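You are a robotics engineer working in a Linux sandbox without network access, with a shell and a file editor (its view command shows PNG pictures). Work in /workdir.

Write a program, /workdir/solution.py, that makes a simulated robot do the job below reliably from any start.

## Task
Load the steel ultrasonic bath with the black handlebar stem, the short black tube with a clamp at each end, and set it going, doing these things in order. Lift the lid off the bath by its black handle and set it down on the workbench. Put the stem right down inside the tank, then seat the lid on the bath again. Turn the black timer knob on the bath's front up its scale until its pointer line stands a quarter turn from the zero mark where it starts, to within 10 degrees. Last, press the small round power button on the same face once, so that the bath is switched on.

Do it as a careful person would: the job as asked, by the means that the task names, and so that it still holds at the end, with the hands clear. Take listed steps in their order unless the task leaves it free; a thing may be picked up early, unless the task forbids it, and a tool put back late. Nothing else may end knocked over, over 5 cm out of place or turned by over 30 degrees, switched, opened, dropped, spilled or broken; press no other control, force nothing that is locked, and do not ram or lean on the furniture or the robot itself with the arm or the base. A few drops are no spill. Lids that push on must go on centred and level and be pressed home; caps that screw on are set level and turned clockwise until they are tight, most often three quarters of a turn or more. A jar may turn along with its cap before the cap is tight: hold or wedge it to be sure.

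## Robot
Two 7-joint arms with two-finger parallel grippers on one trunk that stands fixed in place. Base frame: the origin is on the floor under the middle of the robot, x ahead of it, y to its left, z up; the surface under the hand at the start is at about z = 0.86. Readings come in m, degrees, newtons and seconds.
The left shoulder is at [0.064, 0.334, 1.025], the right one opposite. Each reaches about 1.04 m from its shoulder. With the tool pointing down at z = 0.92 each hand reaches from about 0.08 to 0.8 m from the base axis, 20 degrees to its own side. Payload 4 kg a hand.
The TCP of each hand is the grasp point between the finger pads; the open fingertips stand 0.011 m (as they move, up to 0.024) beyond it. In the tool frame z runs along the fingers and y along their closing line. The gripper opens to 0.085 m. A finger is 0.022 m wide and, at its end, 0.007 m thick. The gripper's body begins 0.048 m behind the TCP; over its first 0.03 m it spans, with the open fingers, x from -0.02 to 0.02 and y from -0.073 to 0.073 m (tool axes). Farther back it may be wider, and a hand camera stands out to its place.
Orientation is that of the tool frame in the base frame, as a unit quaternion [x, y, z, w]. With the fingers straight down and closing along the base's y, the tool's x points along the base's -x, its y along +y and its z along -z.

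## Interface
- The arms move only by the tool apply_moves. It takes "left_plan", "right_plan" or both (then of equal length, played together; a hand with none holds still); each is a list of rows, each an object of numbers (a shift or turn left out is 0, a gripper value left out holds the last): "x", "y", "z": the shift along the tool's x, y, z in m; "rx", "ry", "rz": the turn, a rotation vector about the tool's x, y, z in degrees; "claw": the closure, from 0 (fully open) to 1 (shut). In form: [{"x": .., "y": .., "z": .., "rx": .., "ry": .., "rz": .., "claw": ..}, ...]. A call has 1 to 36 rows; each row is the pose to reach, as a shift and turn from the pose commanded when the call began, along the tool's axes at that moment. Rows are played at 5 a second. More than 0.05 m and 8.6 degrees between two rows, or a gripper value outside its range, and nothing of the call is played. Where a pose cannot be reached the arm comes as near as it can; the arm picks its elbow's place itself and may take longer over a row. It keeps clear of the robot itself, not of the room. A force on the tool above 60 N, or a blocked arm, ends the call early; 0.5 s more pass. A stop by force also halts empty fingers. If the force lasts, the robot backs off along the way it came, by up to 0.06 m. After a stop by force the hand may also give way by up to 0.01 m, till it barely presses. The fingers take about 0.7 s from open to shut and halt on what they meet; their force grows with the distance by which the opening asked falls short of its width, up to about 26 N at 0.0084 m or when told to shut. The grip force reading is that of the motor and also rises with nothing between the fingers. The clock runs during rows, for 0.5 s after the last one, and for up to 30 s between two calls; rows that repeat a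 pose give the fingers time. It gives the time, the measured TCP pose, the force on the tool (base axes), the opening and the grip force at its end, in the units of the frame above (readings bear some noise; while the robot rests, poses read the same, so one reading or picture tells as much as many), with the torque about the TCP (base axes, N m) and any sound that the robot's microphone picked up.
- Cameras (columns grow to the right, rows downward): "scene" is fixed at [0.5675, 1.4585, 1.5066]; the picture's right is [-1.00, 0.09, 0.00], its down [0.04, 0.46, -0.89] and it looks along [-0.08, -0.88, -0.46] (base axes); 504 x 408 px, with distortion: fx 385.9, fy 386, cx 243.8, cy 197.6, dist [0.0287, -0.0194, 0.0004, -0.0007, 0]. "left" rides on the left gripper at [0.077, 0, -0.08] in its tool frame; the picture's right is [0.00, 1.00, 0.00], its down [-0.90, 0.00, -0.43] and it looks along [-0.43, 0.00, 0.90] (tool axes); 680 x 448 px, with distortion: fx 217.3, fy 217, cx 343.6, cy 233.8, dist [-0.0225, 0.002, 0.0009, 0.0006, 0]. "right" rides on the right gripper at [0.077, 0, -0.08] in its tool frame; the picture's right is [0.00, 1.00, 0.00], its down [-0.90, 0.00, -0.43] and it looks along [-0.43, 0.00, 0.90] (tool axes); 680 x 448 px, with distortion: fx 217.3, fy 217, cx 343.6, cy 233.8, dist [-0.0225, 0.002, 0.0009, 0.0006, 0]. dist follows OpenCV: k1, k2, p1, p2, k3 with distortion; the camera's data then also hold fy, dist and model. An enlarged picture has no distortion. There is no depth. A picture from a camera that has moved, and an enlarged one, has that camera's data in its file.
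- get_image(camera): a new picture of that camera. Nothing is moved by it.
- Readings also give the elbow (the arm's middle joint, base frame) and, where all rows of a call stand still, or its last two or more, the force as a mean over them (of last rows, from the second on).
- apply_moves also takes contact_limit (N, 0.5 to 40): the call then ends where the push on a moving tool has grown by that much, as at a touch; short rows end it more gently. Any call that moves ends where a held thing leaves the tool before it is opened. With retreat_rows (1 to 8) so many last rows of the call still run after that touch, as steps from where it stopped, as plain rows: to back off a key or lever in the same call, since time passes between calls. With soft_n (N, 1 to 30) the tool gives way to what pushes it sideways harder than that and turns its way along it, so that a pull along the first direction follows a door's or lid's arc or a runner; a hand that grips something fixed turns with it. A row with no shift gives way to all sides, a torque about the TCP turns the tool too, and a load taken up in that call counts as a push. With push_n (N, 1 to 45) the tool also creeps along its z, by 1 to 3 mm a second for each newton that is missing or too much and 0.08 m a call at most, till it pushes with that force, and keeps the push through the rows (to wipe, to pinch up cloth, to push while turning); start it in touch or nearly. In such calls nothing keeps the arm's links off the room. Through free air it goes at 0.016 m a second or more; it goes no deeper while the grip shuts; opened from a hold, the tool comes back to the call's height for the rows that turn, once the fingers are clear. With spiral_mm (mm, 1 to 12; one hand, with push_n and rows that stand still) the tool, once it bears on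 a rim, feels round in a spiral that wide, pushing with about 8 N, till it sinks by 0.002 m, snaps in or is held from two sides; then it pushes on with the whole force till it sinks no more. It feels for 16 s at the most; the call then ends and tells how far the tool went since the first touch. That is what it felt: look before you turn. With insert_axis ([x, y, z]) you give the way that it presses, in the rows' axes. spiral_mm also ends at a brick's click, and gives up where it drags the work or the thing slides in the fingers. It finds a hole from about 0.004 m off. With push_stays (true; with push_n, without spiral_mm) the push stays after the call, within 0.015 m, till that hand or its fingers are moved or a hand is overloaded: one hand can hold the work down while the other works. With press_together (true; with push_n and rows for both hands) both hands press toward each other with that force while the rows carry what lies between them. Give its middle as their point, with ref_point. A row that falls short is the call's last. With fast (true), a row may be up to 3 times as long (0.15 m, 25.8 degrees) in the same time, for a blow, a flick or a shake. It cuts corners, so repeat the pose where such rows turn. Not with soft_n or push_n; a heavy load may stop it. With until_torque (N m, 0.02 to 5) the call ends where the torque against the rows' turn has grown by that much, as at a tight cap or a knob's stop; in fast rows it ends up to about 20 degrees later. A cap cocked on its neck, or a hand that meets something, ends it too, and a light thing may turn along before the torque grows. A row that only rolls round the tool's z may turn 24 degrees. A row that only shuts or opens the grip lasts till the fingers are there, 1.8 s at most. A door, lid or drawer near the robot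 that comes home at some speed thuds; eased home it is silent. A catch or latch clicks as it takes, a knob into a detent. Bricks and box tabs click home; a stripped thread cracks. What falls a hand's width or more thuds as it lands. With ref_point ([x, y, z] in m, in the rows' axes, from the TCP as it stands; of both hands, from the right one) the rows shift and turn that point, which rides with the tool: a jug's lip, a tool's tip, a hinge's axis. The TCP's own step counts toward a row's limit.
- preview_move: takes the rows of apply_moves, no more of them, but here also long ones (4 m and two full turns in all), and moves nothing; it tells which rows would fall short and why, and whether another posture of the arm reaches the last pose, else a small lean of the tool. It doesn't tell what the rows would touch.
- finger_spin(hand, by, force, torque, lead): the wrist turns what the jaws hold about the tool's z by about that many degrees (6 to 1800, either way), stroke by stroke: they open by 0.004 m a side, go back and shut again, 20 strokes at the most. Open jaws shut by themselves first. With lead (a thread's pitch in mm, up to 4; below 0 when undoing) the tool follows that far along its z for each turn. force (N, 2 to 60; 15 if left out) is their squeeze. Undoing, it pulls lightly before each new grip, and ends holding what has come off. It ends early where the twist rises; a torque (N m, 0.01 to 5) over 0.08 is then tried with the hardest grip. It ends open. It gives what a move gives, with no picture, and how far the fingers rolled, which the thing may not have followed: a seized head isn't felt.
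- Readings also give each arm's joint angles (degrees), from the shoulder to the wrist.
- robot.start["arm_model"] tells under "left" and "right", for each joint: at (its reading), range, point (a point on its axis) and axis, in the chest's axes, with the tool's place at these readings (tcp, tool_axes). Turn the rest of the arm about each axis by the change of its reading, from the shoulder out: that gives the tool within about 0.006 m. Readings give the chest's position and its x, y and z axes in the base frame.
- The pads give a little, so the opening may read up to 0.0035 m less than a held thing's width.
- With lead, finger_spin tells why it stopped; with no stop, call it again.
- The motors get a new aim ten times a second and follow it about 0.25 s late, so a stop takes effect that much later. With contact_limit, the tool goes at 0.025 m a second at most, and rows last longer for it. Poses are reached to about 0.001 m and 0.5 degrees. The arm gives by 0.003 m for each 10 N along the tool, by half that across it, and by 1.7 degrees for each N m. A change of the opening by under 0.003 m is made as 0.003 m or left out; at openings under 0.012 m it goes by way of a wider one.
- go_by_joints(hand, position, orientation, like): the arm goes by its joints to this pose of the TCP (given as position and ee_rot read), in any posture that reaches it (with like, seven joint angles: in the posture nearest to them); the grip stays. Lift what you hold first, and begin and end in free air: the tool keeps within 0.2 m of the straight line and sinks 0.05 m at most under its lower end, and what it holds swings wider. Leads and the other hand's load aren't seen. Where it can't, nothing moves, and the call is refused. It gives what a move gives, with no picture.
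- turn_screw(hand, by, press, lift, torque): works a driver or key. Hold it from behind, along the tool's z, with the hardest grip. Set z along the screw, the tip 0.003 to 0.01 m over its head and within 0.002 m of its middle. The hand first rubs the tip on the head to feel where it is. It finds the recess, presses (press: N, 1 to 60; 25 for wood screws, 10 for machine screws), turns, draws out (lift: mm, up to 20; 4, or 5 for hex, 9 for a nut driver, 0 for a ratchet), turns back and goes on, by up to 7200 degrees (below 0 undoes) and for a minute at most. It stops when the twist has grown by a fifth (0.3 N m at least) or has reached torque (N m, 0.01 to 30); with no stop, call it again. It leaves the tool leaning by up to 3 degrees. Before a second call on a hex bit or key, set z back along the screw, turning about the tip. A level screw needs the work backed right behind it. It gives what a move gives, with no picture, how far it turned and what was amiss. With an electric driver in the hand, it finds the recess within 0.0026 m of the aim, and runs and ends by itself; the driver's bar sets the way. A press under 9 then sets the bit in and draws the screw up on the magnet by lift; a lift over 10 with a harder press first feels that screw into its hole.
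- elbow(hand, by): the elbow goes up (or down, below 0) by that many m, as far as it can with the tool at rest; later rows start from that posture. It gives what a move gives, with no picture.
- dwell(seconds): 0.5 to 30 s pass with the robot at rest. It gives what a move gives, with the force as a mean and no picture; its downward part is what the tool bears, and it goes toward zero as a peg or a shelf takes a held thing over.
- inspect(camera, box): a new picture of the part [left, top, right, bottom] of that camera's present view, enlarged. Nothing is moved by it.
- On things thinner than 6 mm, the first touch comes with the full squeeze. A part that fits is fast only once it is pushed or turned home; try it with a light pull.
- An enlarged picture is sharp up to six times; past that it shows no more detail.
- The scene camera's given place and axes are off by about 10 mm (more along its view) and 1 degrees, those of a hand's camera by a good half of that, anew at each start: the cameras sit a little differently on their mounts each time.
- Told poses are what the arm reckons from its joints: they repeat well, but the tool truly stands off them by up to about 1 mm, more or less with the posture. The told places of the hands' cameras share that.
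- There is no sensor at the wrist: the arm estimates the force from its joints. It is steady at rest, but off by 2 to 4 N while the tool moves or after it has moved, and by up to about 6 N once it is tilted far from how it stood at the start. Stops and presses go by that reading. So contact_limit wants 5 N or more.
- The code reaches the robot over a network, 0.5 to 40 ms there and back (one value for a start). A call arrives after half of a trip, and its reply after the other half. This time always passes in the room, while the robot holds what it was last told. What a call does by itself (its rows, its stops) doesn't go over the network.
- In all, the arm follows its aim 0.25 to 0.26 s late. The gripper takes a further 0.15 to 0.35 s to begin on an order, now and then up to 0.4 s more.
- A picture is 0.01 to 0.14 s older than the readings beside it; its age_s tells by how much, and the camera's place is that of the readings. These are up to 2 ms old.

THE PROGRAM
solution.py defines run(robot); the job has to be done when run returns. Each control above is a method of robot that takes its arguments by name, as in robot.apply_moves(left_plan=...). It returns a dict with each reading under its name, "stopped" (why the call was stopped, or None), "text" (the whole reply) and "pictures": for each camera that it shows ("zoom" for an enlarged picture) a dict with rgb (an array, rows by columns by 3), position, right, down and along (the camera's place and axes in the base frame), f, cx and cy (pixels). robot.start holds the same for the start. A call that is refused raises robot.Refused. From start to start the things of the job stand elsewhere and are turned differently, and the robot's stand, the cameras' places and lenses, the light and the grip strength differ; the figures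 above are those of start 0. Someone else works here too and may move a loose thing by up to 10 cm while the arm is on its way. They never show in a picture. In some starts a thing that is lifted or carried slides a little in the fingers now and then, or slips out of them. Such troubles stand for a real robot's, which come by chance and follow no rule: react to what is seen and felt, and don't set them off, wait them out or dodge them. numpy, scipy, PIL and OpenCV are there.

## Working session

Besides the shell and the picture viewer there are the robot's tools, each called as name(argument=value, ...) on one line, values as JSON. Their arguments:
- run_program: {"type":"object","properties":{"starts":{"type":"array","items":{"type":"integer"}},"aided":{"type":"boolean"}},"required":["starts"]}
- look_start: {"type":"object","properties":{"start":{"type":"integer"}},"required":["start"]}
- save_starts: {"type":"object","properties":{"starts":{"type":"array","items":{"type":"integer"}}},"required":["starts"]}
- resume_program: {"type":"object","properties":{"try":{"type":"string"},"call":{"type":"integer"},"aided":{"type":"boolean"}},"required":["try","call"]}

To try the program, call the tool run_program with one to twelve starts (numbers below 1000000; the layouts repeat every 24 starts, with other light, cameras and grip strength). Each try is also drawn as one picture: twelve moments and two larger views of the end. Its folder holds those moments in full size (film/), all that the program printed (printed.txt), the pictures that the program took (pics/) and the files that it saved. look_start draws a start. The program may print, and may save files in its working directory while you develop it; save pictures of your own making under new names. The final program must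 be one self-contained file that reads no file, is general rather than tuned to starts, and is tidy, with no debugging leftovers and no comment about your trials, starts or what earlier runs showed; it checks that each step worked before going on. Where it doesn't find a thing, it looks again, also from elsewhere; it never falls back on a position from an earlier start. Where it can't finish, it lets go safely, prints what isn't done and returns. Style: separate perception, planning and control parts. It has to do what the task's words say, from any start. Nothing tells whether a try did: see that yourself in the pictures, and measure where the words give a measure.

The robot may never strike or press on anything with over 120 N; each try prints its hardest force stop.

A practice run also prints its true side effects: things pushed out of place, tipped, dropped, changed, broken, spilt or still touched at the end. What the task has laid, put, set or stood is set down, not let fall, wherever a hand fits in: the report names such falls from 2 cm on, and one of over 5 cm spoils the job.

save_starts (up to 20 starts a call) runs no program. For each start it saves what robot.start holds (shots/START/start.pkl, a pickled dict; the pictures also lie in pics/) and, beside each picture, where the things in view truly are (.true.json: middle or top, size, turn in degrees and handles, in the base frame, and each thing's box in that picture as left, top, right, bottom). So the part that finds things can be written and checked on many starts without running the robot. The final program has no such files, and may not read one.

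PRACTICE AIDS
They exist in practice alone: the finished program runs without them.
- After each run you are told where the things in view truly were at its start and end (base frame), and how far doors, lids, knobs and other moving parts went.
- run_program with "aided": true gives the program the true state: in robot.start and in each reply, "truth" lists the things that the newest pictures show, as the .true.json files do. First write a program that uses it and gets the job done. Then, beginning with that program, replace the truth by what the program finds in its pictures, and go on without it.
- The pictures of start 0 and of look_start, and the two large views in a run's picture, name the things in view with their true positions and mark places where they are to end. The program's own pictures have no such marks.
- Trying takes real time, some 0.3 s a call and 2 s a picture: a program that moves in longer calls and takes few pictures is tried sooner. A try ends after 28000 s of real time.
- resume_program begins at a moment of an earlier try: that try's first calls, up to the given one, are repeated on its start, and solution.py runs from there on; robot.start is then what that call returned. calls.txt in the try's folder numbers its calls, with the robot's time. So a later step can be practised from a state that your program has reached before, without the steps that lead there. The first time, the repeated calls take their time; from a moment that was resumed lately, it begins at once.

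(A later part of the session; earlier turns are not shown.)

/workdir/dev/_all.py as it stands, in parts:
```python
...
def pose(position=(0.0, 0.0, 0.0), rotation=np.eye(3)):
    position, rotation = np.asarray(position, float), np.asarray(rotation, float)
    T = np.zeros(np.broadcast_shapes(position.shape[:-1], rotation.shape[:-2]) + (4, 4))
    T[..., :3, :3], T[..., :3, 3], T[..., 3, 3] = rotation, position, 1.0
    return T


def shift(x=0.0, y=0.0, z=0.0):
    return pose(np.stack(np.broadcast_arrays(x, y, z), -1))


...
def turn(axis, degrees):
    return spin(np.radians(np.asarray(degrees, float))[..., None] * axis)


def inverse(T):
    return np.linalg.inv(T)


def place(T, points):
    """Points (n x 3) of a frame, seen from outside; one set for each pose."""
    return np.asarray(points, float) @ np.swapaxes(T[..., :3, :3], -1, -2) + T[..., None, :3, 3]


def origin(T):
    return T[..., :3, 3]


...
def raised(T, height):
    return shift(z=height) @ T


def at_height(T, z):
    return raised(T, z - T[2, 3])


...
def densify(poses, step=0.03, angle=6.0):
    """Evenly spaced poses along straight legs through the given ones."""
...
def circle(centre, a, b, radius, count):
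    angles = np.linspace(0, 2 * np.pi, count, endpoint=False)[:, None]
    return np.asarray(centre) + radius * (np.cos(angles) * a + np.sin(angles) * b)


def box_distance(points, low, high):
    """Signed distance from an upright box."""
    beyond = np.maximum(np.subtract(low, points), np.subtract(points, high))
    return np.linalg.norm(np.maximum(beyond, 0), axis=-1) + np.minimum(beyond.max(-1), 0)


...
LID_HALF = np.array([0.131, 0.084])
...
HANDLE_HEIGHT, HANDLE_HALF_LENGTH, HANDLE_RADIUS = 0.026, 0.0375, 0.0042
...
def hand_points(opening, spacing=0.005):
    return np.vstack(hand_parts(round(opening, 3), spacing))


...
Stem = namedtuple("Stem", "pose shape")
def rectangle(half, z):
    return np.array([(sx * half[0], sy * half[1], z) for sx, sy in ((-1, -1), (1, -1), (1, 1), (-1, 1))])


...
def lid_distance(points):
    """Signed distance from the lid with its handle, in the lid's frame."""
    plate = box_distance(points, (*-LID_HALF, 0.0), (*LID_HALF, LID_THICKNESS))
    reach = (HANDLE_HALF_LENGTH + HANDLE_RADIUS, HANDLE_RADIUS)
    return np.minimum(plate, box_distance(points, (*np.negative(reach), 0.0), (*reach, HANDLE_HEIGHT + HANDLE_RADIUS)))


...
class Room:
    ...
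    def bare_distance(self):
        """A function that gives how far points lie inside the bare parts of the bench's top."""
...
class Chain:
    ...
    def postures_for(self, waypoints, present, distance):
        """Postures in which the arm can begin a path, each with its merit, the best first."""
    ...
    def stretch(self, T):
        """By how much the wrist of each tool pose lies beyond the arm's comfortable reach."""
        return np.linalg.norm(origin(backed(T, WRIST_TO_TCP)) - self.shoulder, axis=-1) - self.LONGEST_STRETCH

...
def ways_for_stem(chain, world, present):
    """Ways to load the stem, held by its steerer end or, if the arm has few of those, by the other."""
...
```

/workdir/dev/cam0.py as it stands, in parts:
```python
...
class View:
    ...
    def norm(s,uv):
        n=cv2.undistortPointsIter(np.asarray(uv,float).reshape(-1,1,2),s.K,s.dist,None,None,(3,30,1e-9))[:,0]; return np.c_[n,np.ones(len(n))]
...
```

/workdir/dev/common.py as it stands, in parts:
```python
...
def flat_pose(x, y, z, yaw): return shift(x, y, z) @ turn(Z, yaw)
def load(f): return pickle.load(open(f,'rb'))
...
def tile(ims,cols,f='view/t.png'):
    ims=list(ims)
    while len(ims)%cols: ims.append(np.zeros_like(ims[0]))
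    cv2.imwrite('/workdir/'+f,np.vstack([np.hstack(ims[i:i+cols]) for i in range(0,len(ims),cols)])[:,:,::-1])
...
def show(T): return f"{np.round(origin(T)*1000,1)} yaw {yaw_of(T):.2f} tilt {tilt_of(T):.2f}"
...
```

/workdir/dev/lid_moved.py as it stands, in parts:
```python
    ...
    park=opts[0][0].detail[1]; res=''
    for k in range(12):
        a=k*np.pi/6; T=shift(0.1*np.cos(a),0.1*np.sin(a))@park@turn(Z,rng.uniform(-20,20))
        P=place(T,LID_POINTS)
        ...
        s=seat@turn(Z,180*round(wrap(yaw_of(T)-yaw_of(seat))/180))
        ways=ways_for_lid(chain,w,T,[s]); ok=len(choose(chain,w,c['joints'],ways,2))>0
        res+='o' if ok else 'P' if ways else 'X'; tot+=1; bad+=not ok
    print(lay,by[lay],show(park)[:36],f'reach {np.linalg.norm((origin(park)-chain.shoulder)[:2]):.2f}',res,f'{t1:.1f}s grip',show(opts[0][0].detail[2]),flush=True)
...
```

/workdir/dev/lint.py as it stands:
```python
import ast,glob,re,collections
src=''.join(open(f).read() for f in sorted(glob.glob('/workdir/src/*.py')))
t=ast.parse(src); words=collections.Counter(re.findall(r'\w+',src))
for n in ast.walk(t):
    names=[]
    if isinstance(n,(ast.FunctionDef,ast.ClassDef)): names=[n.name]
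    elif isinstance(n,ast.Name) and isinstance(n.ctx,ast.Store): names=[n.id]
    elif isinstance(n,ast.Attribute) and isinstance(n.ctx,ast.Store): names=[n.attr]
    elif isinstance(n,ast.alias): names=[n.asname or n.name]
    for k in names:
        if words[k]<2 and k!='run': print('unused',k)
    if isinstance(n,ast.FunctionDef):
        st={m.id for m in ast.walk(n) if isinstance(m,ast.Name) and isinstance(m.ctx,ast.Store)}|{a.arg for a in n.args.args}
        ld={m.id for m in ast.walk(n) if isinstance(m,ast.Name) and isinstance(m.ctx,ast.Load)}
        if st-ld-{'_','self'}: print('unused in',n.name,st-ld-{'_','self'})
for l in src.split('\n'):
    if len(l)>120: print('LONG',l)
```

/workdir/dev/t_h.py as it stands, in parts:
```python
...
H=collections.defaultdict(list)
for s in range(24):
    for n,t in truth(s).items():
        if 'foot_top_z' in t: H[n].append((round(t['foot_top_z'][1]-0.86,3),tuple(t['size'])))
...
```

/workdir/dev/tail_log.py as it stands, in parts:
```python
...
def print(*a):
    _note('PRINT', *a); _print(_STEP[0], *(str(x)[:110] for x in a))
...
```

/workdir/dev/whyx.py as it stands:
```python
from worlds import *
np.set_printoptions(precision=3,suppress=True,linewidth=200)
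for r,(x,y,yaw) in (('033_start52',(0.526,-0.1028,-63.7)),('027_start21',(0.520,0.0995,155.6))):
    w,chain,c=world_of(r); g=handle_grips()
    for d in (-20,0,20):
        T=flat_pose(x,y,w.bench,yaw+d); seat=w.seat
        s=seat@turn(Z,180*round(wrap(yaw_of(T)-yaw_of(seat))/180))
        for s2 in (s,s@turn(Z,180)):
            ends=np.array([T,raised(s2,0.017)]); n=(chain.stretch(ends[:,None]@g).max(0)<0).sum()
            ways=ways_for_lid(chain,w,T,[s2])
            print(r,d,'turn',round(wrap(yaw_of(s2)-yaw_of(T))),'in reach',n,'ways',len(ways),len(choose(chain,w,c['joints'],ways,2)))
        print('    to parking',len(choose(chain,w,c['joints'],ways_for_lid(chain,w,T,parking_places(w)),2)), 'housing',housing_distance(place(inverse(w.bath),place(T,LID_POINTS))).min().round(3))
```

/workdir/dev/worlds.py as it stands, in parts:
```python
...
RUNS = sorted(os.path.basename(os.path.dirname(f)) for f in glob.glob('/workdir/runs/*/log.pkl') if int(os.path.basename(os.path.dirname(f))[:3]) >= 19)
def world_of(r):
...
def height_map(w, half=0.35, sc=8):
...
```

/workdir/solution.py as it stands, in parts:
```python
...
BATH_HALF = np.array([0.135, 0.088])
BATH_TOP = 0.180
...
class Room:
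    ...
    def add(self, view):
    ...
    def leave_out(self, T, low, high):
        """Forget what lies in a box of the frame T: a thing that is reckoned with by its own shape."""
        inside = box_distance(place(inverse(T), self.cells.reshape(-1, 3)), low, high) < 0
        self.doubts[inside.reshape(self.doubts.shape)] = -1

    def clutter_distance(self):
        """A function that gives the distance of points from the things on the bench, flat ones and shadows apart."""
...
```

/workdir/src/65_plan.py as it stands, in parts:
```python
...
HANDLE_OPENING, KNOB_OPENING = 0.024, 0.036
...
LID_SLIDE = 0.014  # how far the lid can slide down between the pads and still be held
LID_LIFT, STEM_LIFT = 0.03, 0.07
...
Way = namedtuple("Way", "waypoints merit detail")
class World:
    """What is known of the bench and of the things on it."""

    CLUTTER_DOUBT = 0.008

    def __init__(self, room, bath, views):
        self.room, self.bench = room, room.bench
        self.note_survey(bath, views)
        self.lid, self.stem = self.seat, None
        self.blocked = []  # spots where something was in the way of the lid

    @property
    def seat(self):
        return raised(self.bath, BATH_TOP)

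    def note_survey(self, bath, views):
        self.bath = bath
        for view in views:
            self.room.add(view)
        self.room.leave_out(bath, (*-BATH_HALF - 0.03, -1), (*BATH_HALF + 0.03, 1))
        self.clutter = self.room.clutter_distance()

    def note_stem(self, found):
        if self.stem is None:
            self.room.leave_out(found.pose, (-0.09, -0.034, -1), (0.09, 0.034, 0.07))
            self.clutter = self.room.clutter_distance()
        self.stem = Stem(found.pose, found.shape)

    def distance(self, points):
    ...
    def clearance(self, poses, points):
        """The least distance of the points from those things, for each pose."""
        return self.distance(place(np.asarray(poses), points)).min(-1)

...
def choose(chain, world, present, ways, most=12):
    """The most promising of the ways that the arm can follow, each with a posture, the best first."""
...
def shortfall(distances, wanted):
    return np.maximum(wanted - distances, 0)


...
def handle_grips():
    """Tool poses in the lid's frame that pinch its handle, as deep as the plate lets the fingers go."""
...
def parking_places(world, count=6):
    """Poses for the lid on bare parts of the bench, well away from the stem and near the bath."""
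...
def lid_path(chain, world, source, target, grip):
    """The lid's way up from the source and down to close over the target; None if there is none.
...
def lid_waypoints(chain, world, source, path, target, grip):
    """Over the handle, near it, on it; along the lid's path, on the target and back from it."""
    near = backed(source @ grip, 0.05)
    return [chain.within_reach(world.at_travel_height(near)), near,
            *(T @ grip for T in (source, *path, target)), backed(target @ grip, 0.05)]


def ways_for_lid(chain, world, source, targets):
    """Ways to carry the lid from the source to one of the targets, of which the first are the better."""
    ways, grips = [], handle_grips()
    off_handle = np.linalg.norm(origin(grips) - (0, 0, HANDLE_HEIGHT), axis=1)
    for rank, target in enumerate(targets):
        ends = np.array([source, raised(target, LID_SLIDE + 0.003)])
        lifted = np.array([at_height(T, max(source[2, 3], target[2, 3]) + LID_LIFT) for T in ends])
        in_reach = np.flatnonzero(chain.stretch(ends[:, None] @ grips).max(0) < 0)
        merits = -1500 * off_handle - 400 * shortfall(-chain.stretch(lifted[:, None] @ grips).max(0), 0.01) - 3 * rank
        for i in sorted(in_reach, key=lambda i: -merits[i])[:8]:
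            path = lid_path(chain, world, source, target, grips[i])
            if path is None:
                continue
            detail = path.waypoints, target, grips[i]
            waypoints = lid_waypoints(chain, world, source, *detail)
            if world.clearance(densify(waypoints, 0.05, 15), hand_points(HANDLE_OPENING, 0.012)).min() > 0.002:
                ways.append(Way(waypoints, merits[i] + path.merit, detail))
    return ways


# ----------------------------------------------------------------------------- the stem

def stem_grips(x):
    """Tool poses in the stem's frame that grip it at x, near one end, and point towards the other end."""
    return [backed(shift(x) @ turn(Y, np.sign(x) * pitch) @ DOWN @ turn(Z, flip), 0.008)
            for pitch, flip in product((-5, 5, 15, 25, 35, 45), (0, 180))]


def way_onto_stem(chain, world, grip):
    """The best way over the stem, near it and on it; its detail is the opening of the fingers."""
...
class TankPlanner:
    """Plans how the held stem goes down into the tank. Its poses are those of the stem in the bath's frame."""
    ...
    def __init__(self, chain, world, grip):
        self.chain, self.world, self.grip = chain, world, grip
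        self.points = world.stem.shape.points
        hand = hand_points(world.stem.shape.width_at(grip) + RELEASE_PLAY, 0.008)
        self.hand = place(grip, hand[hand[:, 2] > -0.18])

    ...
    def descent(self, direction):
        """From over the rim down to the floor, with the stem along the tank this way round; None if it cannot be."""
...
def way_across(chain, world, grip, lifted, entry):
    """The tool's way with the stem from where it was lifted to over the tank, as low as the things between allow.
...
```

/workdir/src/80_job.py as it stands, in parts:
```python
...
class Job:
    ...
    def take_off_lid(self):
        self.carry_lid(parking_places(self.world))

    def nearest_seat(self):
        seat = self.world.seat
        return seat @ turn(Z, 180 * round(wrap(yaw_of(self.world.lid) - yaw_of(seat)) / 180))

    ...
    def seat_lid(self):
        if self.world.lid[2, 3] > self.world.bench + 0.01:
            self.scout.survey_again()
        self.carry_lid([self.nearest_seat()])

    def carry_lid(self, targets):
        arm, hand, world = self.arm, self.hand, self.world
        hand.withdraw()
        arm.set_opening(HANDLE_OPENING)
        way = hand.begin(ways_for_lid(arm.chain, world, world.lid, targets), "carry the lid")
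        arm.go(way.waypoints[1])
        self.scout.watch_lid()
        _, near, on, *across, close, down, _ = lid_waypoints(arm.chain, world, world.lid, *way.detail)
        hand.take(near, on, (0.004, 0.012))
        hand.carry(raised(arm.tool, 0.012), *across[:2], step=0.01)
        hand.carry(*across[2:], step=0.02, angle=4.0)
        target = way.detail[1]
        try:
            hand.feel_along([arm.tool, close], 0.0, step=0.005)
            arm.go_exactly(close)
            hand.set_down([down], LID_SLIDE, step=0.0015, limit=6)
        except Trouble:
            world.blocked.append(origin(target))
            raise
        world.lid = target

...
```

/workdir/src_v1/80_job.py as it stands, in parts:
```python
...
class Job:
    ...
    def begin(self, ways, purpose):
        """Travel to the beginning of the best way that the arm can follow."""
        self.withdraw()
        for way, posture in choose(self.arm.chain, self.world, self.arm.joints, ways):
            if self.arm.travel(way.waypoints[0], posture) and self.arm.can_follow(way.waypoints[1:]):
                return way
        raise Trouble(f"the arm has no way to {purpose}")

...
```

```bash
cd /workdir && python - <<'E'
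p='src/65_plan.py'
s=open(p).read()
a=s.index('def ways_for_lid('); b=s.index('# ----------------------------------------------------------------------------- the stem')
s=s[:a]+'''def grips_for_lid(chain, world, source, target):
    """The grips on the handle that serve at both the source and the target, each with its merit, the best first."""
    grips, hand = handle_grips(), hand_points(HANDLE_OPENING, 0.012)
    ends = np.array([source, raised(target, LID_SLIDE + 0.003)])[:, None]
    grips = grips[chain.stretch(ends @ grips).max(0) < 0]
    grips = grips[world.clearance(ends @ grips, hand).min(0) > 0.002]
    lifted = np.array([at_height(T, max(source[2, 3], target[2, 3]) + LID_LIFT) for T in (source, target)])[:, None]
    merits = (-1500 * np.linalg.norm(origin(grips) - (0, 0, HANDLE_HEIGHT), axis=1) - 20 * grips[:, 0, 2] ** 2
              - 400 * shortfall(-chain.stretch(lifted @ grips).max(0), 0.01))
    return sorted(zip(grips, merits), key=lambda option: -option[1])


def ways_for_lid(chain, world, source, targets):
    """Ways to carry the lid from the source to one of the targets, of which the first are the better."""
    ways = []
    for rank, target in enumerate(targets):
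        enough = len(ways) + 8
        for grip, merit in grips_for_lid(chain, world, source, target)[:24]:
            path = lid_path(chain, world, source, target, grip)
            if path is None:
                continue
            waypoints = lid_waypoints(chain, world, source, path.waypoints, target, grip)
            if world.clearance(densify(waypoints, 0.05, 15), hand_points(HANDLE_OPENING, 0.012)).min() > 0.002:
                ways.append(Way(waypoints, merit + path.merit - 3 * rank, (path.waypoints, target, grip)))
            if len(ways) == enough:
                break
    return ways


def ways_to_seat(chain, world, seat):
    """Ways to carry the lid to its seat or, where no one grip serves for that, first to a better place on the bench."""
    return ways_for_lid(chain, world, world.lid, [seat]) or ways_for_lid(
        chain, world, world.lid, [T for T in parking_places(world) if ways_for_lid(chain, world, T, [seat])])


'''+s[b:]
open(p,'w').write(s)
p='src/80_job.py'
s=open(p).read()
s=s.replace("        self.carry_lid(parking_places(self.world))\n","        self.carry_lid(ways_for_lid(self.arm.chain, self.world, self.world.lid, parking_places(self.world)))\n")
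s=s.replace("        self.carry_lid([self.nearest_seat()])\n","        self.carry_lid(ways_to_seat(self.arm.chain, self.world, self.nearest_seat()))\n")
s=s.replace("def carry_lid(self, targets):","def carry_lid(self, ways):")
s=s.replace('hand.begin(ways_for_lid(arm.chain, world, world.lid, targets), "carry the lid")','hand.begin(ways, "carry the lid")')
open(p,'w').write(s)
E
cd dev; python whyx.py; cat > why57.py <<'E'
from worlds import *
np.set_printoptions(precision=3,suppress=True,linewidth=200)
w,chain,c=world_of('038_start57'); w.lid=flat_pose(0.678,-0.0952,w.bench,-83.2)
print(show(w.stem.pose),show(w.bath))
q=c['joints']
for x in (-0.038,0.048):
  for grip in stem_grips(x):
    onto=way_onto_stem(chain,w,grip); out=f'{x} {show(grip)[-24:]}: '
    if onto is None: print(out,'no way onto'); continue
    if not chain.postures_for(onto.waypoints[1:],q,w.distance): print(out,'no posture onto'); continue
    lifted=raised(w.stem.pose@grip,STEM_LIFT)
    for d in (0,180):
        de=TankPlanner(chain,w,grip).descent(d)
        if de is None: out+=' | no descent'; continue
        tools=w.bath@de@grip; ac=way_across(chain,w,grip,lifted,tools[0])
        wp=[*onto.waypoints,lifted,*ac.waypoints,*tools[1:]]
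        out+=f' | onto {onto.merit:.0f} across {ac.detail:.3f} lifted {w.clearance(lifted,hand_points(0.031,0.015)):.3f} postures {len(chain.postures_for(wp,q,w.distance))} low {de[-1,2,3]:.3f}'
    print(out,flush=True)
im,px=height_map(w,sc=6); cv2.imwrite('/workdir/view/t.png',im[::-1,::-1,::-1])
E
python why57.py
```

```text
033_start52 -20 turn -40 in reach 52 ways 0 0
033_start52 -20 turn 140 in reach 46 ways 0 0
    to parking 2 housing 0.05
033_start52 0 turn -60 in reach 52 ways 0 0
033_start52 0 turn 120 in reach 52 ways 0 0
    to parking 2 housing 0.044
033_start52 20 turn -80 in reach 52 ways 0 0
033_start52 20 turn 100 in reach 46 ways 0 0
    to parking 2 housing 0.06
027_start21 -20 turn -85 in reach 18 ways 8 2
027_start21 -20 turn 95 in reach 2 ways 0 0
    to parking 0 housing 0.159
027_start21 0 turn 75 in reach 6 ways 2 2
027_start21 0 turn -105 in reach 18 ways 8 2
    to parking 0 housing 0.149
027_start21 20 turn 55 in reach 12 ways 6 2
027_start21 20 turn -125 in reach 16 ways 8 2
    to parking 2 housing 0.142
[ 391.8 -205.4  880.9] yaw -155.51 tilt 0.00 [ 835.9 -401.2  859.9] yaw -83.18 tilt 0.00
-0.038 ] yaw 180.00 tilt 175.00:  no way onto
-0.038 . ] yaw 0.00 tilt 175.00:  no way onto
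-0.038 ] yaw 180.00 tilt 175.00:  no way onto
-0.038 . ] yaw 0.00 tilt 175.00:  no way onto
-0.038 ] yaw 180.00 tilt 165.00:  | onto 6 across -0.016 lifted -0.014 postures 0 low 0.121 | onto 6 across -0.019 lifted -0.014 postures 0 low 0.118
-0.038 .7] yaw 0.00 tilt 165.00:  no way onto
-0.038 ] yaw 180.00 tilt 155.00:  | onto 25 across 0.003 lifted 0.003 postures 0 low 0.121 | onto 25 across 0.003 lifted 0.003 postures 0 low 0.126
-0.038 .3] yaw 0.00 tilt 155.00:  | onto 4 across -0.010 lifted -0.010 postures 0 low 0.121 | onto 4 across -0.010 lifted -0.010 postures 0 low 0.128
-0.038 ] yaw 180.00 tilt 145.00:  | onto 25 across 0.007 lifted 0.007 postures 0 low 0.126 | onto 25 across 0.007 lifted 0.007 postures 0 low 0.125
-0.038 .6] yaw 0.00 tilt 145.00:  | onto 21 across -0.002 lifted -0.002 postures 0 low 0.126 | onto 21 across -0.004 lifted -0.002 postures 0 low 0.125
-0.038 ] yaw 180.00 tilt 135.00:  no posture onto
-0.038 .7] yaw 0.00 tilt 135.00:  no posture onto
0.048 ] yaw 180.00 tilt 175.00:  no way onto
0.048 . ] yaw 0.00 tilt 175.00:  no way onto
0.048 ] yaw 180.00 tilt 175.00:  no way onto
0.048 . ] yaw 0.00 tilt 175.00:  no way onto
0.048 ] yaw 180.00 tilt 165.00:  no way onto
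0.048 .7] yaw 0.00 tilt 165.00:  no way onto
0.048 ] yaw 180.00 tilt 155.00:  no way onto
0.048 .3] yaw 0.00 tilt 155.00:  no way onto
0.048 ] yaw 180.00 tilt 145.00:  no way onto
0.048 .6] yaw 0.00 tilt 145.00:  no way onto
0.048 ] yaw 180.00 tilt 135.00:  no way onto
0.048 .7] yaw 0.00 tilt 135.00:  no way onto
```

View /workdir/view/t.png

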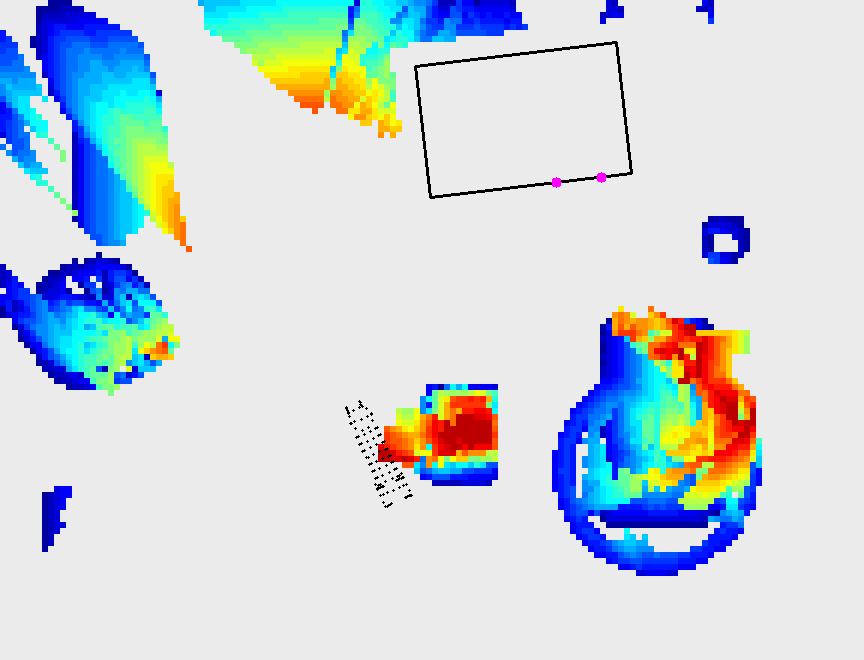

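```bash
cd /workdir/dev && cat > whyx2.py <<'E'
from worlds import *
np.set_printoptions(precision=3,suppress=True,linewidth=200)
w,chain,c=world_of('033_start52'); T=flat_pose(0.526,-0.1028,w.bench,-63.7); seat=w.seat
G=grips_for_lid(chain,w,T,seat); print(len(G))
for g,m in G[:6]:
    p=lid_path(chain,w,T,seat,g)
    if p is None: print('no path'); continue
    wp=lid_waypoints(chain,w,T,p.waypoints,seat,g)
    print(show(g),[round(float(w.clearance(densify(wp[i:i+2],0.03,15),hand_points(HANDLE_OPENING,0.012)).min()),3) for i in range(len(wp)-1)])
print('all grips at source',np.sort(w.clearance(T@handle_grips(),hand_points(HANDLE_OPENING,0.012)))[::-1][:70:6])
w,chain,c=world_of('027_start21'); T=flat_pose(0.520,0.0995,w.bench,155.6)
P=parking_places(w)
for t in P:
    ways=ways_for_lid(chain,w,T,[t]); print(show(t),len(ways),[round(x.merit) for x in ways],[len(chain.postures_for(x.waypoints,c['joints'],w.distance)) for x in ways])
E
python whyx2.py
```

```text
50
[-0.  -1.2 32.7] yaw 180.00 tilt 170.00 [-0.011, 0.005, 0.005, -0.004, 0.086, 0.072, 0.047, 0.039, 0.039]
[-0.  -1.2 32.7] yaw 0.00 tilt 170.00 [-0.011, 0.005, 0.005, -0.004, 0.086, 0.072, 0.047, 0.039, 0.039]
[ 2.3  0.  32.3] yaw 180.00 tilt 160.00 [-0.003, -0.003, -0.001, -0.013, 0.086, 0.077, 0.046, 0.037, 0.037]
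[ 2.3  0.  32.3] yaw 0.00 tilt 160.00 [0.0, 0.006, 0.006, -0.013, 0.086, 0.077, 0.046, 0.037, 0.037]
[ 1.5 -1.4 34.2] yaw -178.25 tilt 165.89 [-0.006, 0.005, 0.004, -0.01, 0.086, 0.079, 0.047, 0.039, 0.039]
[ 1.5 -1.4 34.2] yaw 1.75 tilt 165.89 [-0.006, 0.005, 0.005, -0.01, 0.086, 0.079, 0.047, 0.039, 0.039]
all grips at source [0.006 0.006 0.006 0.006 0.006 0.006 0.006 0.006 0.006 0.005 0.005 0.005]
[660.   12.9 860. ] yaw -144.37 tilt 0.00 8 [40, 40, 35, 35, 37, 37, 31, 31] [0, 0, 5, 5, 0, 0, 8, 6]
[570.   12.9 860. ] yaw 155.63 tilt 0.00 8 [43, 43, 40, 40, 40, 40, 39, 39] [0, 0, 7, 8, 0, 0, 12, 11]
[516.   30.9 860. ] yaw 155.63 tilt 0.00 8 [43, 43, 40, 40, 40, 40, 39, 39] [0, 0, 7, 8, 0, 0, 12, 11]
[444.   66.9 860. ] yaw 155.63 tilt 0.00 8 [43, 43, 40, 40, 40, 40, 39, 39] [0, 0, 7, 8, 0, 0, 12, 11]
[606.  -23.1 860. ] yaw -144.37 tilt 0.00 8 [43, 43, 40, 40, 40, 40, 39, 39] [0, 0, 6, 5, 0, 0, 8, 7]
[588.  -95.1 860. ] yaw -114.37 tilt 0.00 8 [34, 34, 31, 31, 31, 31, 30, 30] [0, 0, 4, 4, 0, 0, 6, 4]
```

```bash
cd /workdir && python - <<'E'
p='src/65_plan.py'
s=open(p).read()
a=s.index('def ways_to_seat('); b=s.index('# ----------------------------------------------------------------------------- the stem')
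s=s[:a]+'''def ways_to_seat(chain, world, present, seat):
    """Ways to carry the lid to its seat or, where no one grip serves for that, first to a better place on the bench."""
    def ways_from(source):
        return [way for way in ways_for_lid(chain, world, source, [seat])
                if chain.postures_for(way.waypoints, present, world.distance)]

    return ways_from(world.lid) or ways_for_lid(chain, world, world.lid, list(filter(ways_from, parking_places(world))))


'''+s[b:]
open(p,'w').write(s)
p='src/80_job.py'
s=open(p).read()
s=s.replace("ways_to_seat(self.arm.chain, self.world, self.nearest_seat())","ways_to_seat(self.arm.chain, self.world, self.arm.joints, self.nearest_seat())")
open(p,'w').write(s)
p='dev/lid_moved.py'
s=open(p).read()
s=s.replace("""        ways=ways_for_lid(chain,w,T,[s]); ok=len(choose(chain,w,c['joints'],ways,2))>0
        res+='o' if ok else 'P' if ways else 'X';""","""        w.lid=T; ways=ways_to_seat(chain,w,c['joints'],s); direct=bool(ways) and ways[0].detail[1][2,3]>1; ok=direct or len(choose(chain,w,c['joints'],ways))>0
        res+='o' if direct else 's' if ok else 'P' if ways else 'X';""").replace("range(12):\n        a=k*np.pi/6","range(24):\n        a=k*np.pi/12")
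open(p,'w').write(s)
E
cd dev; python lint.py; (python lid_moved.py 0 > /tmp/a.txt & python lid_moved.py 1 > /tmp/b.txt; wait); cat /tmp/a.txt /tmp/b.txt | cut -c1-170
```

```text
0 033_start48 [606.  -80.1 860. ] yaw -123.02 tilt reach 0.60 ..ooo.ooooooo........... 3.7s grip [-0.  -3.2 34.9] yaw 180.00 tilt 160.00
2 033_start50 [570.  -51.2 860.2] yaw -94.01 tilt  reach 0.58 .....oooooooo.....oo.... 3.3s grip [-0.  -5.3 36. ] yaw 180.00 tilt 152.00
4 033_start52 [ 426.  -102.8  860.2] yaw -63.72 ti reach 0.43 .so.o.ooooooooooo....ooo 3.1s grip [ 1.5 -1.4 34.2] yaw -178.25 tilt 165.89
6 036_start78 [408.  653.6 860.1] yaw -19.53 tilt  reach 0.48 o....oo.oooooooooooooooo 1.5s grip [-0.  -3.2 34.9] yaw 0.00 tilt 160.00
8 033_start56 [642.  -65.1 860.3] yaw -133.38 tilt reach 0.64 ...........oooooo....... 3.1s grip [ 3.6  0.  32.2] yaw 180.00 tilt 150.00
11 038_start59 [660.   31.4 860. ] yaw -165.54 tilt reach 0.70 oo......ooooooooo....... 2.7s grip [ 2.3  0.  32.3] yaw 180.00 tilt 160.00
14 036_start86 [ 606.  -227.5  860.1] yaw -143.41 t reach 0.56 ..ooooooo.ooooo......... 1.8s grip [ 1.5 -1.4 34.2] yaw -178.25 tilt 165.89
16 027_start16 [660.  -79.3 860. ] yaw -121.61 tilt reach 0.65 ..oo.ooo.oooooo......... 2.9s grip [ 3.3 -1.6 34.9] yaw -176.38 tilt 157.73
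18 027_start42 [552.  -97.2 859.9] yaw -89.23 tilt  reach 0.54 ....o...oooooo.....o.... 1.9s grip [-0.  -3.2 34.9] yaw 0.00 tilt 160.00
20 027_start20 [ 588.  -132.2  860.1] yaw -83.68 ti reach 0.56 .....oooooo............. 1.9s grip [-0.  -5.3 36. ] yaw 0.00 tilt 152.00
22 027_start22 [ 624.  -168.7  859.8] yaw -94.51 ti reach 0.59 .....ooooooo....o.o..... 2.9s grip [-0.  -5.3 36. ] yaw 180.00 tilt 152.00
no way 0 of 119 328 s
1 036_start73 [696.  -56.7 860.2] yaw -109.86 tilt reach 0.69 ....ooooooooooo.oo...... 3.7s grip [ 2.6 -8.5 37.7] yaw -174.08 tilt 142.82
3 033_start51 [516.   83.8 859.9] yaw -32.87 tilt  reach 0.62 ..o...oo.oooooooooo.o... 2.6s grip [-0.  -5.3 36. ] yaw 0.00 tilt 152.00
5 033_start53 [498.  -46.6 860.2] yaw -89.96 tilt  reach 0.52 .o.......ooooo.......... 3.7s grip [-0.  -3.2 34.9] yaw 0.00 tilt 160.00
7 033_start55 [642.  -76.9 860. ] yaw -137.45 tilt reach 0.63 .oooooooooooo........... 2.5s grip [ 3.6  0.  32.2] yaw 180.00 tilt 150.00
9 038_start57 [678.  -95.2 859.9] yaw -83.18 tilt  reach 0.66 ooo........oooooo......o 2.7s grip [-0.  -7.6 36.5] yaw 0.00 tilt 144.00
13 032_start37 [ 660.  -135.7  860.4] yaw -105.06 t reach 0.63 ...oooooooooo....oo..... 3.4s grip [-0.  -7.6 36.5] yaw 0.00 tilt 144.00
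15 036_start63 [ 606.  -102.6  860. ] yaw -122.44 t reach 0.59 ....oooo.ooo............ 2.4s grip [-0.  -3.2 34.9] yaw 180.00 tilt 160.00
17 027_start17 [642.  -16.1 860. ] yaw -163.13 tilt reach 0.66 ooooooooooooooo......... 3.7s grip [ 4.3 -4.  37. ] yaw -172.90 tilt 152.01
19 036_start115 [534.  -26.7 860.1] yaw -167.30 tilt reach 0.56 oooooooooooooo.........o 2.8s grip [-0.  -1.2 32.7] yaw 180.00 tilt 170.00
21 027_start21 [570.   12.9 860. ] yaw 155.63 tilt  reach 0.61 .so....ssossooooo....... 1.7s grip [ 5.2 -1.6 34.9] yaw -174.27 tilt 148.53
23 036_start71 [ 624.  -129.3  860.4] yaw -115.48 t reach 0.60 ...ooo.oooooo........... 1.6s grip [-0.  -5.3 36. ] yaw 180.00 tilt 152.00
no way 0 of 125 351 s
```

```bash
cd /workdir/dev && cat > stem_moved.py <<'E'
from worlds import *
import sys
by={}
for r in RUNS:
    if int(r[:3])>=27: by[int(r.split('start')[1])%24]=r
part=int(sys.argv[1]); rng=np.random.default_rng(part); tot=bad=0; t0=time.time(); fails=[]
for lay in sorted(by)[part::2]:
    w,chain,c=world_of(by[lay]); q=c['joints']
    if w.stem is None: print(lay,'no stem'); continue
    w.lid=choose(chain,w,q,ways_for_lid(chain,w,w.seat,parking_places(w)))[0][0].detail[1]
    S0,shape=w.stem; bare=w.room.bare_distance(); res=''
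    for k in range(8):
        a=k*np.pi/4+rng.uniform(-.3,.3); d=rng.uniform(0.06,0.1); T=shift(d*np.cos(a),d*np.sin(a))@S0@turn(Z,rng.uniform(-20,20))
        P=place(T,shape.points); old=box_distance(place(inverse(S0),P),(-0.09,-0.04,-1),(0.09,0.04,1))<0
        if (bare(P)[~old]<0.003).mean()>0.1 or w.clutter(P).min()<0.012 or lid_distance(place(inverse(w.lid),P)).min()<0.015: res+='.'; continue
        w.stem=Stem(T,shape); ways=ways_for_stem(chain,w,q); ok=len(choose(chain,w,q,ways,3))>0
        res+='o' if ok else 'P' if ways else 'X'; tot+=1; bad+=not ok
        if not ok: fails.append((by[lay],T,w.lid)); pickle.dump(fails,open(f'/workdir/cache/stemfails{part}.pkl','wb'))
    print(lay,by[lay],show(S0)[:36],res,flush=True)
print('no way',bad,'of',tot,round(time.time()-t0),'s')
E
(python stem_moved.py 0 > /tmp/a.txt 2>&1 & python stem_moved.py 1 > /tmp/b.txt 2>&1; wait); cat /tmp/a.txt /tmp/b.txt | cut -c1-170
```

```text
Still running in the background as job /tmp/bash_jobs.1000/d5d60613c16a (pid 7331).
```

```bash
cat /tmp/a.txt /tmp/b.txt | cut -c1-170
```

```text
0 033_start48 [ 303.6 -130.2  881. ] yaw -24.35 ti ooo.....
2 033_start50 [353.3 -78.7 881.2] yaw 20.25 tilt 0 .oooooP.
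4 033_start52 [ 276.9 -240.   881.2] yaw 108.95 ti ..o...o.
6 036_start78 [454.3 480.9 881.1] yaw -14.09 tilt  o...oo.o
8 033_start56 [355.  -98.2 881.3] yaw 122.51 tilt  oooooooX
11 038_start59 [388.7 -49.7 881. ] yaw -2.65 tilt 0 .ooooooo
14 036_start86 [ 269.1 -314.2  881.1] yaw -147.75 t ooo...oo
16 027_start16 [ 399.2 -142.   881. ] yaw 45.46 til .Pooo...
18 027_start42 [ 354.9 -118.1  880.9] yaw -79.24 ti .ooooooo
20 027_start20 [ 322.5 -130.6  881.1] yaw -23.52 ti oooo.o.o
22 027_start22 [ 400.8 -189.4  880.8] yaw 36.31 til ..oooo..
no way 3 of 56 713 s
1 036_start73 [441.7 -77.9 881.2] yaw 25.87 tilt 0 .ooooooo
3 033_start51 [402.7 -92.4 880.9] yaw -95.40 tilt  ...oPP..
5 033_start53 [ 265.2 -143.7  881.2] yaw 83.80 til .oo...oo
7 033_start55 [316.1 -96.5 881. ] yaw 17.82 tilt 0 oo....oo
9 038_start57 [ 391.8 -205.4  880.9] yaw -155.51 t .ooooo..
13 032_start37 [ 424.1 -128.8  881.4] yaw 28.89 til .ooooooo
15 036_start63 [ 364.5 -112.5  881. ] yaw -23.42 ti .oooo...
17 027_start17 [392.8 -87.  881. ] yaw -113.08 tilt ..oooo..
19 036_start115 [320.6 -28.4 881.1] yaw -110.50 tilt ..ooooo.
21 027_start21 [388.1 -69.9 881. ] yaw -32.96 tilt  o..ooooo
23 036_start71 [391.5 -79.3 881.4] yaw -163.51 tilt .ooo.oo.
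no way 2 of 54 757 s
```

```bash
cd /workdir/dev && cat > whystem.py <<'E'
from worlds import *
import sys
np.set_printoptions(precision=3,suppress=True,linewidth=200)
F=load('/workdir/cache/stemfails0.pkl')+load('/workdir/cache/stemfails1.pkl'); part=int(sys.argv[1])
for n,(r,T,lid) in enumerate(F):
    if n%2!=part: continue
    w,chain,c=world_of(r); w.lid=lid; w.stem=Stem(T,w.stem.shape); q=c['joints']
    print(n,r,'stem',show(T)[:36],'bath',show(w.bath)[:36])
    for x in (-0.038,0.048):
      line=''
      for grip in stem_grips(x):
        onto=way_onto_stem(chain,w,grip)
        if onto is None: line+=' onto'; continue
        if not chain.postures_for(onto.waypoints[1:],q,w.distance): line+=' post'; continue
        lifted=raised(T@grip,STEM_LIFT); line+=' ['
        for d in (0,180):
            de=TankPlanner(chain,w,grip).descent(d)
            if de is None: line+='desc,'; continue
            tools=w.bath@de@grip; ac=way_across(chain,w,grip,lifted,tools[0])
            wp=[*onto.waypoints,lifted,*ac.waypoints,*tools[1:]]
            line+=f"{1000*ac.detail:.0f}mm/{len(chain.postures_for(wp,q,w.distance))}/{len(chain.postures_for(tools,q,w.distance))}/{len(chain.postures_for(wp[:4],q,w.distance))},"
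        line+=']'
      print('  ',x,line,flush=True)
    im,px=height_map(w,sc=3); cv2.polylines(im,[px(place(lid,rectangle(LID_HALF,0)))],True,(0,120,0),1); cv2.circle(im,tuple(int(k) for k in px(place(T,[(-0.05,0,0)]))[0]),4,(255,0,0),-1)
    cv2.imwrite(f'/tmp/s{n}.png',im[::-1,::-1,::-1])
E
(python whystem.py 0 > /tmp/a.txt 2>&1 & python whystem.py 1 > /tmp/b.txt 2>&1; wait); cat /tmp/a.txt /tmp/b.txt; python - <<'E'
from common import *
tile([cv2.imread(f'/tmp/s{n}.png')[:330,:432,::-1] for n in range(5)],3)
E
```

```text
0 033_start50 stem [ 357.5 -152.1  881.2] yaw 15.91 til bath [ 785.4 -195.2  860.2] yaw -94.01 ti
   -0.038  onto onto onto onto onto onto post onto post post post post
   0.048  onto onto onto onto onto [-2mm/0/13/0,0mm/0/12/0,] [-1mm/0/13/0,-1mm/0/13/0,] [13mm/0/12/0,12mm/0/11/0,] [6mm/0/14/0,7mm/0/14/0,] [27mm/0/13/0,26mm/0/12/0,] post post
2 027_start16 stem [433.3 -77.9 881. ] yaw 32.77 tilt 0 bath [ 769.1 -331.3  860. ] yaw -121.61 t
   -0.038  onto [desc,desc,] onto onto onto onto onto onto onto onto onto onto
   0.048  [desc,desc,] [desc,desc,] [desc,desc,] [desc,40mm/0/13/0,] [44mm/0/12/0,desc,] [36mm/0/11/0,desc,] [45mm/0/11/0,40mm/0/12/0,] [34mm/0/13/0,49mm/0/12/0,] post post onto onto
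4 033_start51 stem [ 328.5 -135.1  880.9] yaw -81.29 ti bath [ 765.6 -114.2  859.9] yaw -107.87 t
   -0.038  onto onto onto onto onto onto onto onto [16mm/0/11/0,16mm/0/13/0,] [1mm/0/14/0,1mm/0/12/0,] [desc,32mm/0/12/0,] [desc,-0mm/0/13/0,]
   0.048  onto onto onto onto onto onto onto onto onto onto onto onto
1 033_start56 stem [ 402.  -179.2  881.3] yaw 105.18 ti bath [ 781.8 -263.1  860.3] yaw -133.38 t
   -0.038  onto [desc,desc,] onto onto onto onto onto onto onto onto onto onto
   0.048  [desc,desc,] [desc,-1mm/10/12/11,] [desc,desc,] [desc,-1mm/9/12/11,] [-1mm/6/11/10,desc,] [-1mm/4/12/11,desc,] [desc,-1mm/5/13/7,] [desc,-1mm/6/14/8,] [-1mm/2/12/4,-1mm/2/13/4,] [-1mm/0/12/4,-1mm/3/12/4,] [-1mm/0/12/1,desc,] [-1mm/0/12/1,desc,]
3 033_start51 stem [324.7 -70.2 880.9] yaw -97.03 tilt  bath [ 765.6 -114.2  859.9] yaw -107.87 t
   -0.038  onto onto [7mm/9/13/11,desc,] onto [22mm/0/13/0,desc,] [0mm/0/12/0,desc,] [41mm/0/13/0,41mm/0/13/0,] [2mm/0/13/0,5mm/0/12/0,] [41mm/0/11/0,41mm/0/13/0,] [21mm/0/14/0,21mm/0/12/0,] [desc,37mm/0/12/0,] [desc,37mm/0/13/0,]
   0.048  onto onto onto onto onto onto onto onto onto onto onto onto
```

View /workdir/view/t.png

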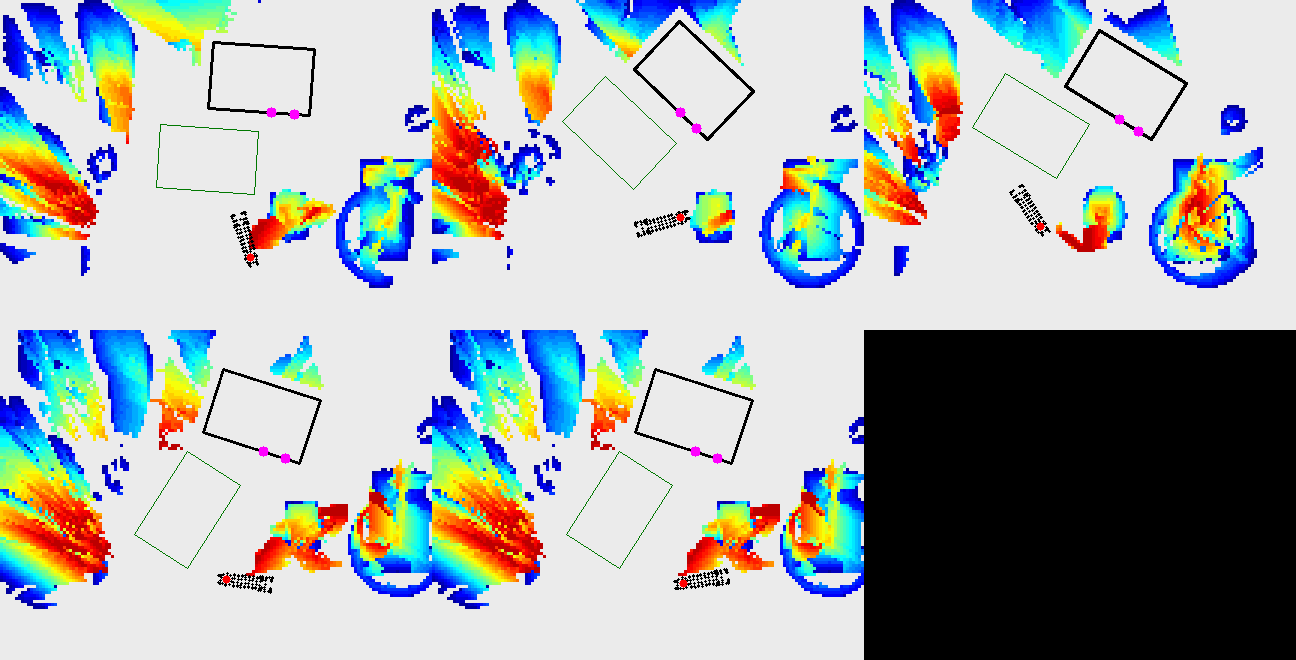

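```bash
cd /workdir && python - <<'E'
p='src/65_plan.py'
s=open(p).read()
old=s[s.index('    CLUTTER_DOUBT = 0.008\n'):s.index('    def note_stem(self, found):')]
new='''    def __init__(self, room, bath, views):
        self.room, self.bench, self.surveys = room, room.bench, 0
        self.note_survey(bath, views)
        self.lid, self.stem = self.seat, None
        self.blocked = []  # spots where something was in the way of the lid

    @property
    def seat(self):
        return raised(self.bath, BATH_TOP)

    @property
    def clutter_doubt(self):
        """The berth given to the mapped things, which narrows as the surveys add up."""
        return max(0.009 - 0.001 * self.surveys, 0.004)

    def note_survey(self, bath, views):
        self.bath, self.surveys = bath, self.surveys + 1
        for view in views:
            self.room.add(view)
        self.room.leave_out(bath, (*-BATH_HALF - 0.03, -1), (*BATH_HALF + 0.03, 1))
        self.clutter = self.room.clutter_distance()

'''
s=s.replace(old,new).replace('CLUTTER_DOUBT','clutter_doubt')
open(p,'w').write(s)
E
grep -n "clutter_doubt\|CLUTTER" src/*.py; cd dev; python lint.py; python - <<'E'
from worlds import *
F=load('/workdir/cache/stemfails0.pkl')+load('/workdir/cache/stemfails1.pkl')
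r,T,lid=F[1]; w,chain,c=world_of(r); w.lid=lid; w.stem=Stem(T,w.stem.shape); q=c['joints']
for w.surveys in (2,3):
    print(w.surveys,w.clutter_doubt,len(choose(chain,w,q,ways_for_stem(chain,w,q),3)))
E
cd ..; cat src/*.py dev/tail_log.py > solution.py
```

```text
src/65_plan.py:29:    def clutter_doubt(self):
src/65_plan.py:49:                       self.clutter(points) - self.clutter_doubt], axis=0)
src/65_plan.py:229:        clearance = min(world.clutter(points).min() - world.clutter_doubt, 0.015,
2 0.006999999999999999 4
3 0.005999999999999999 4
```

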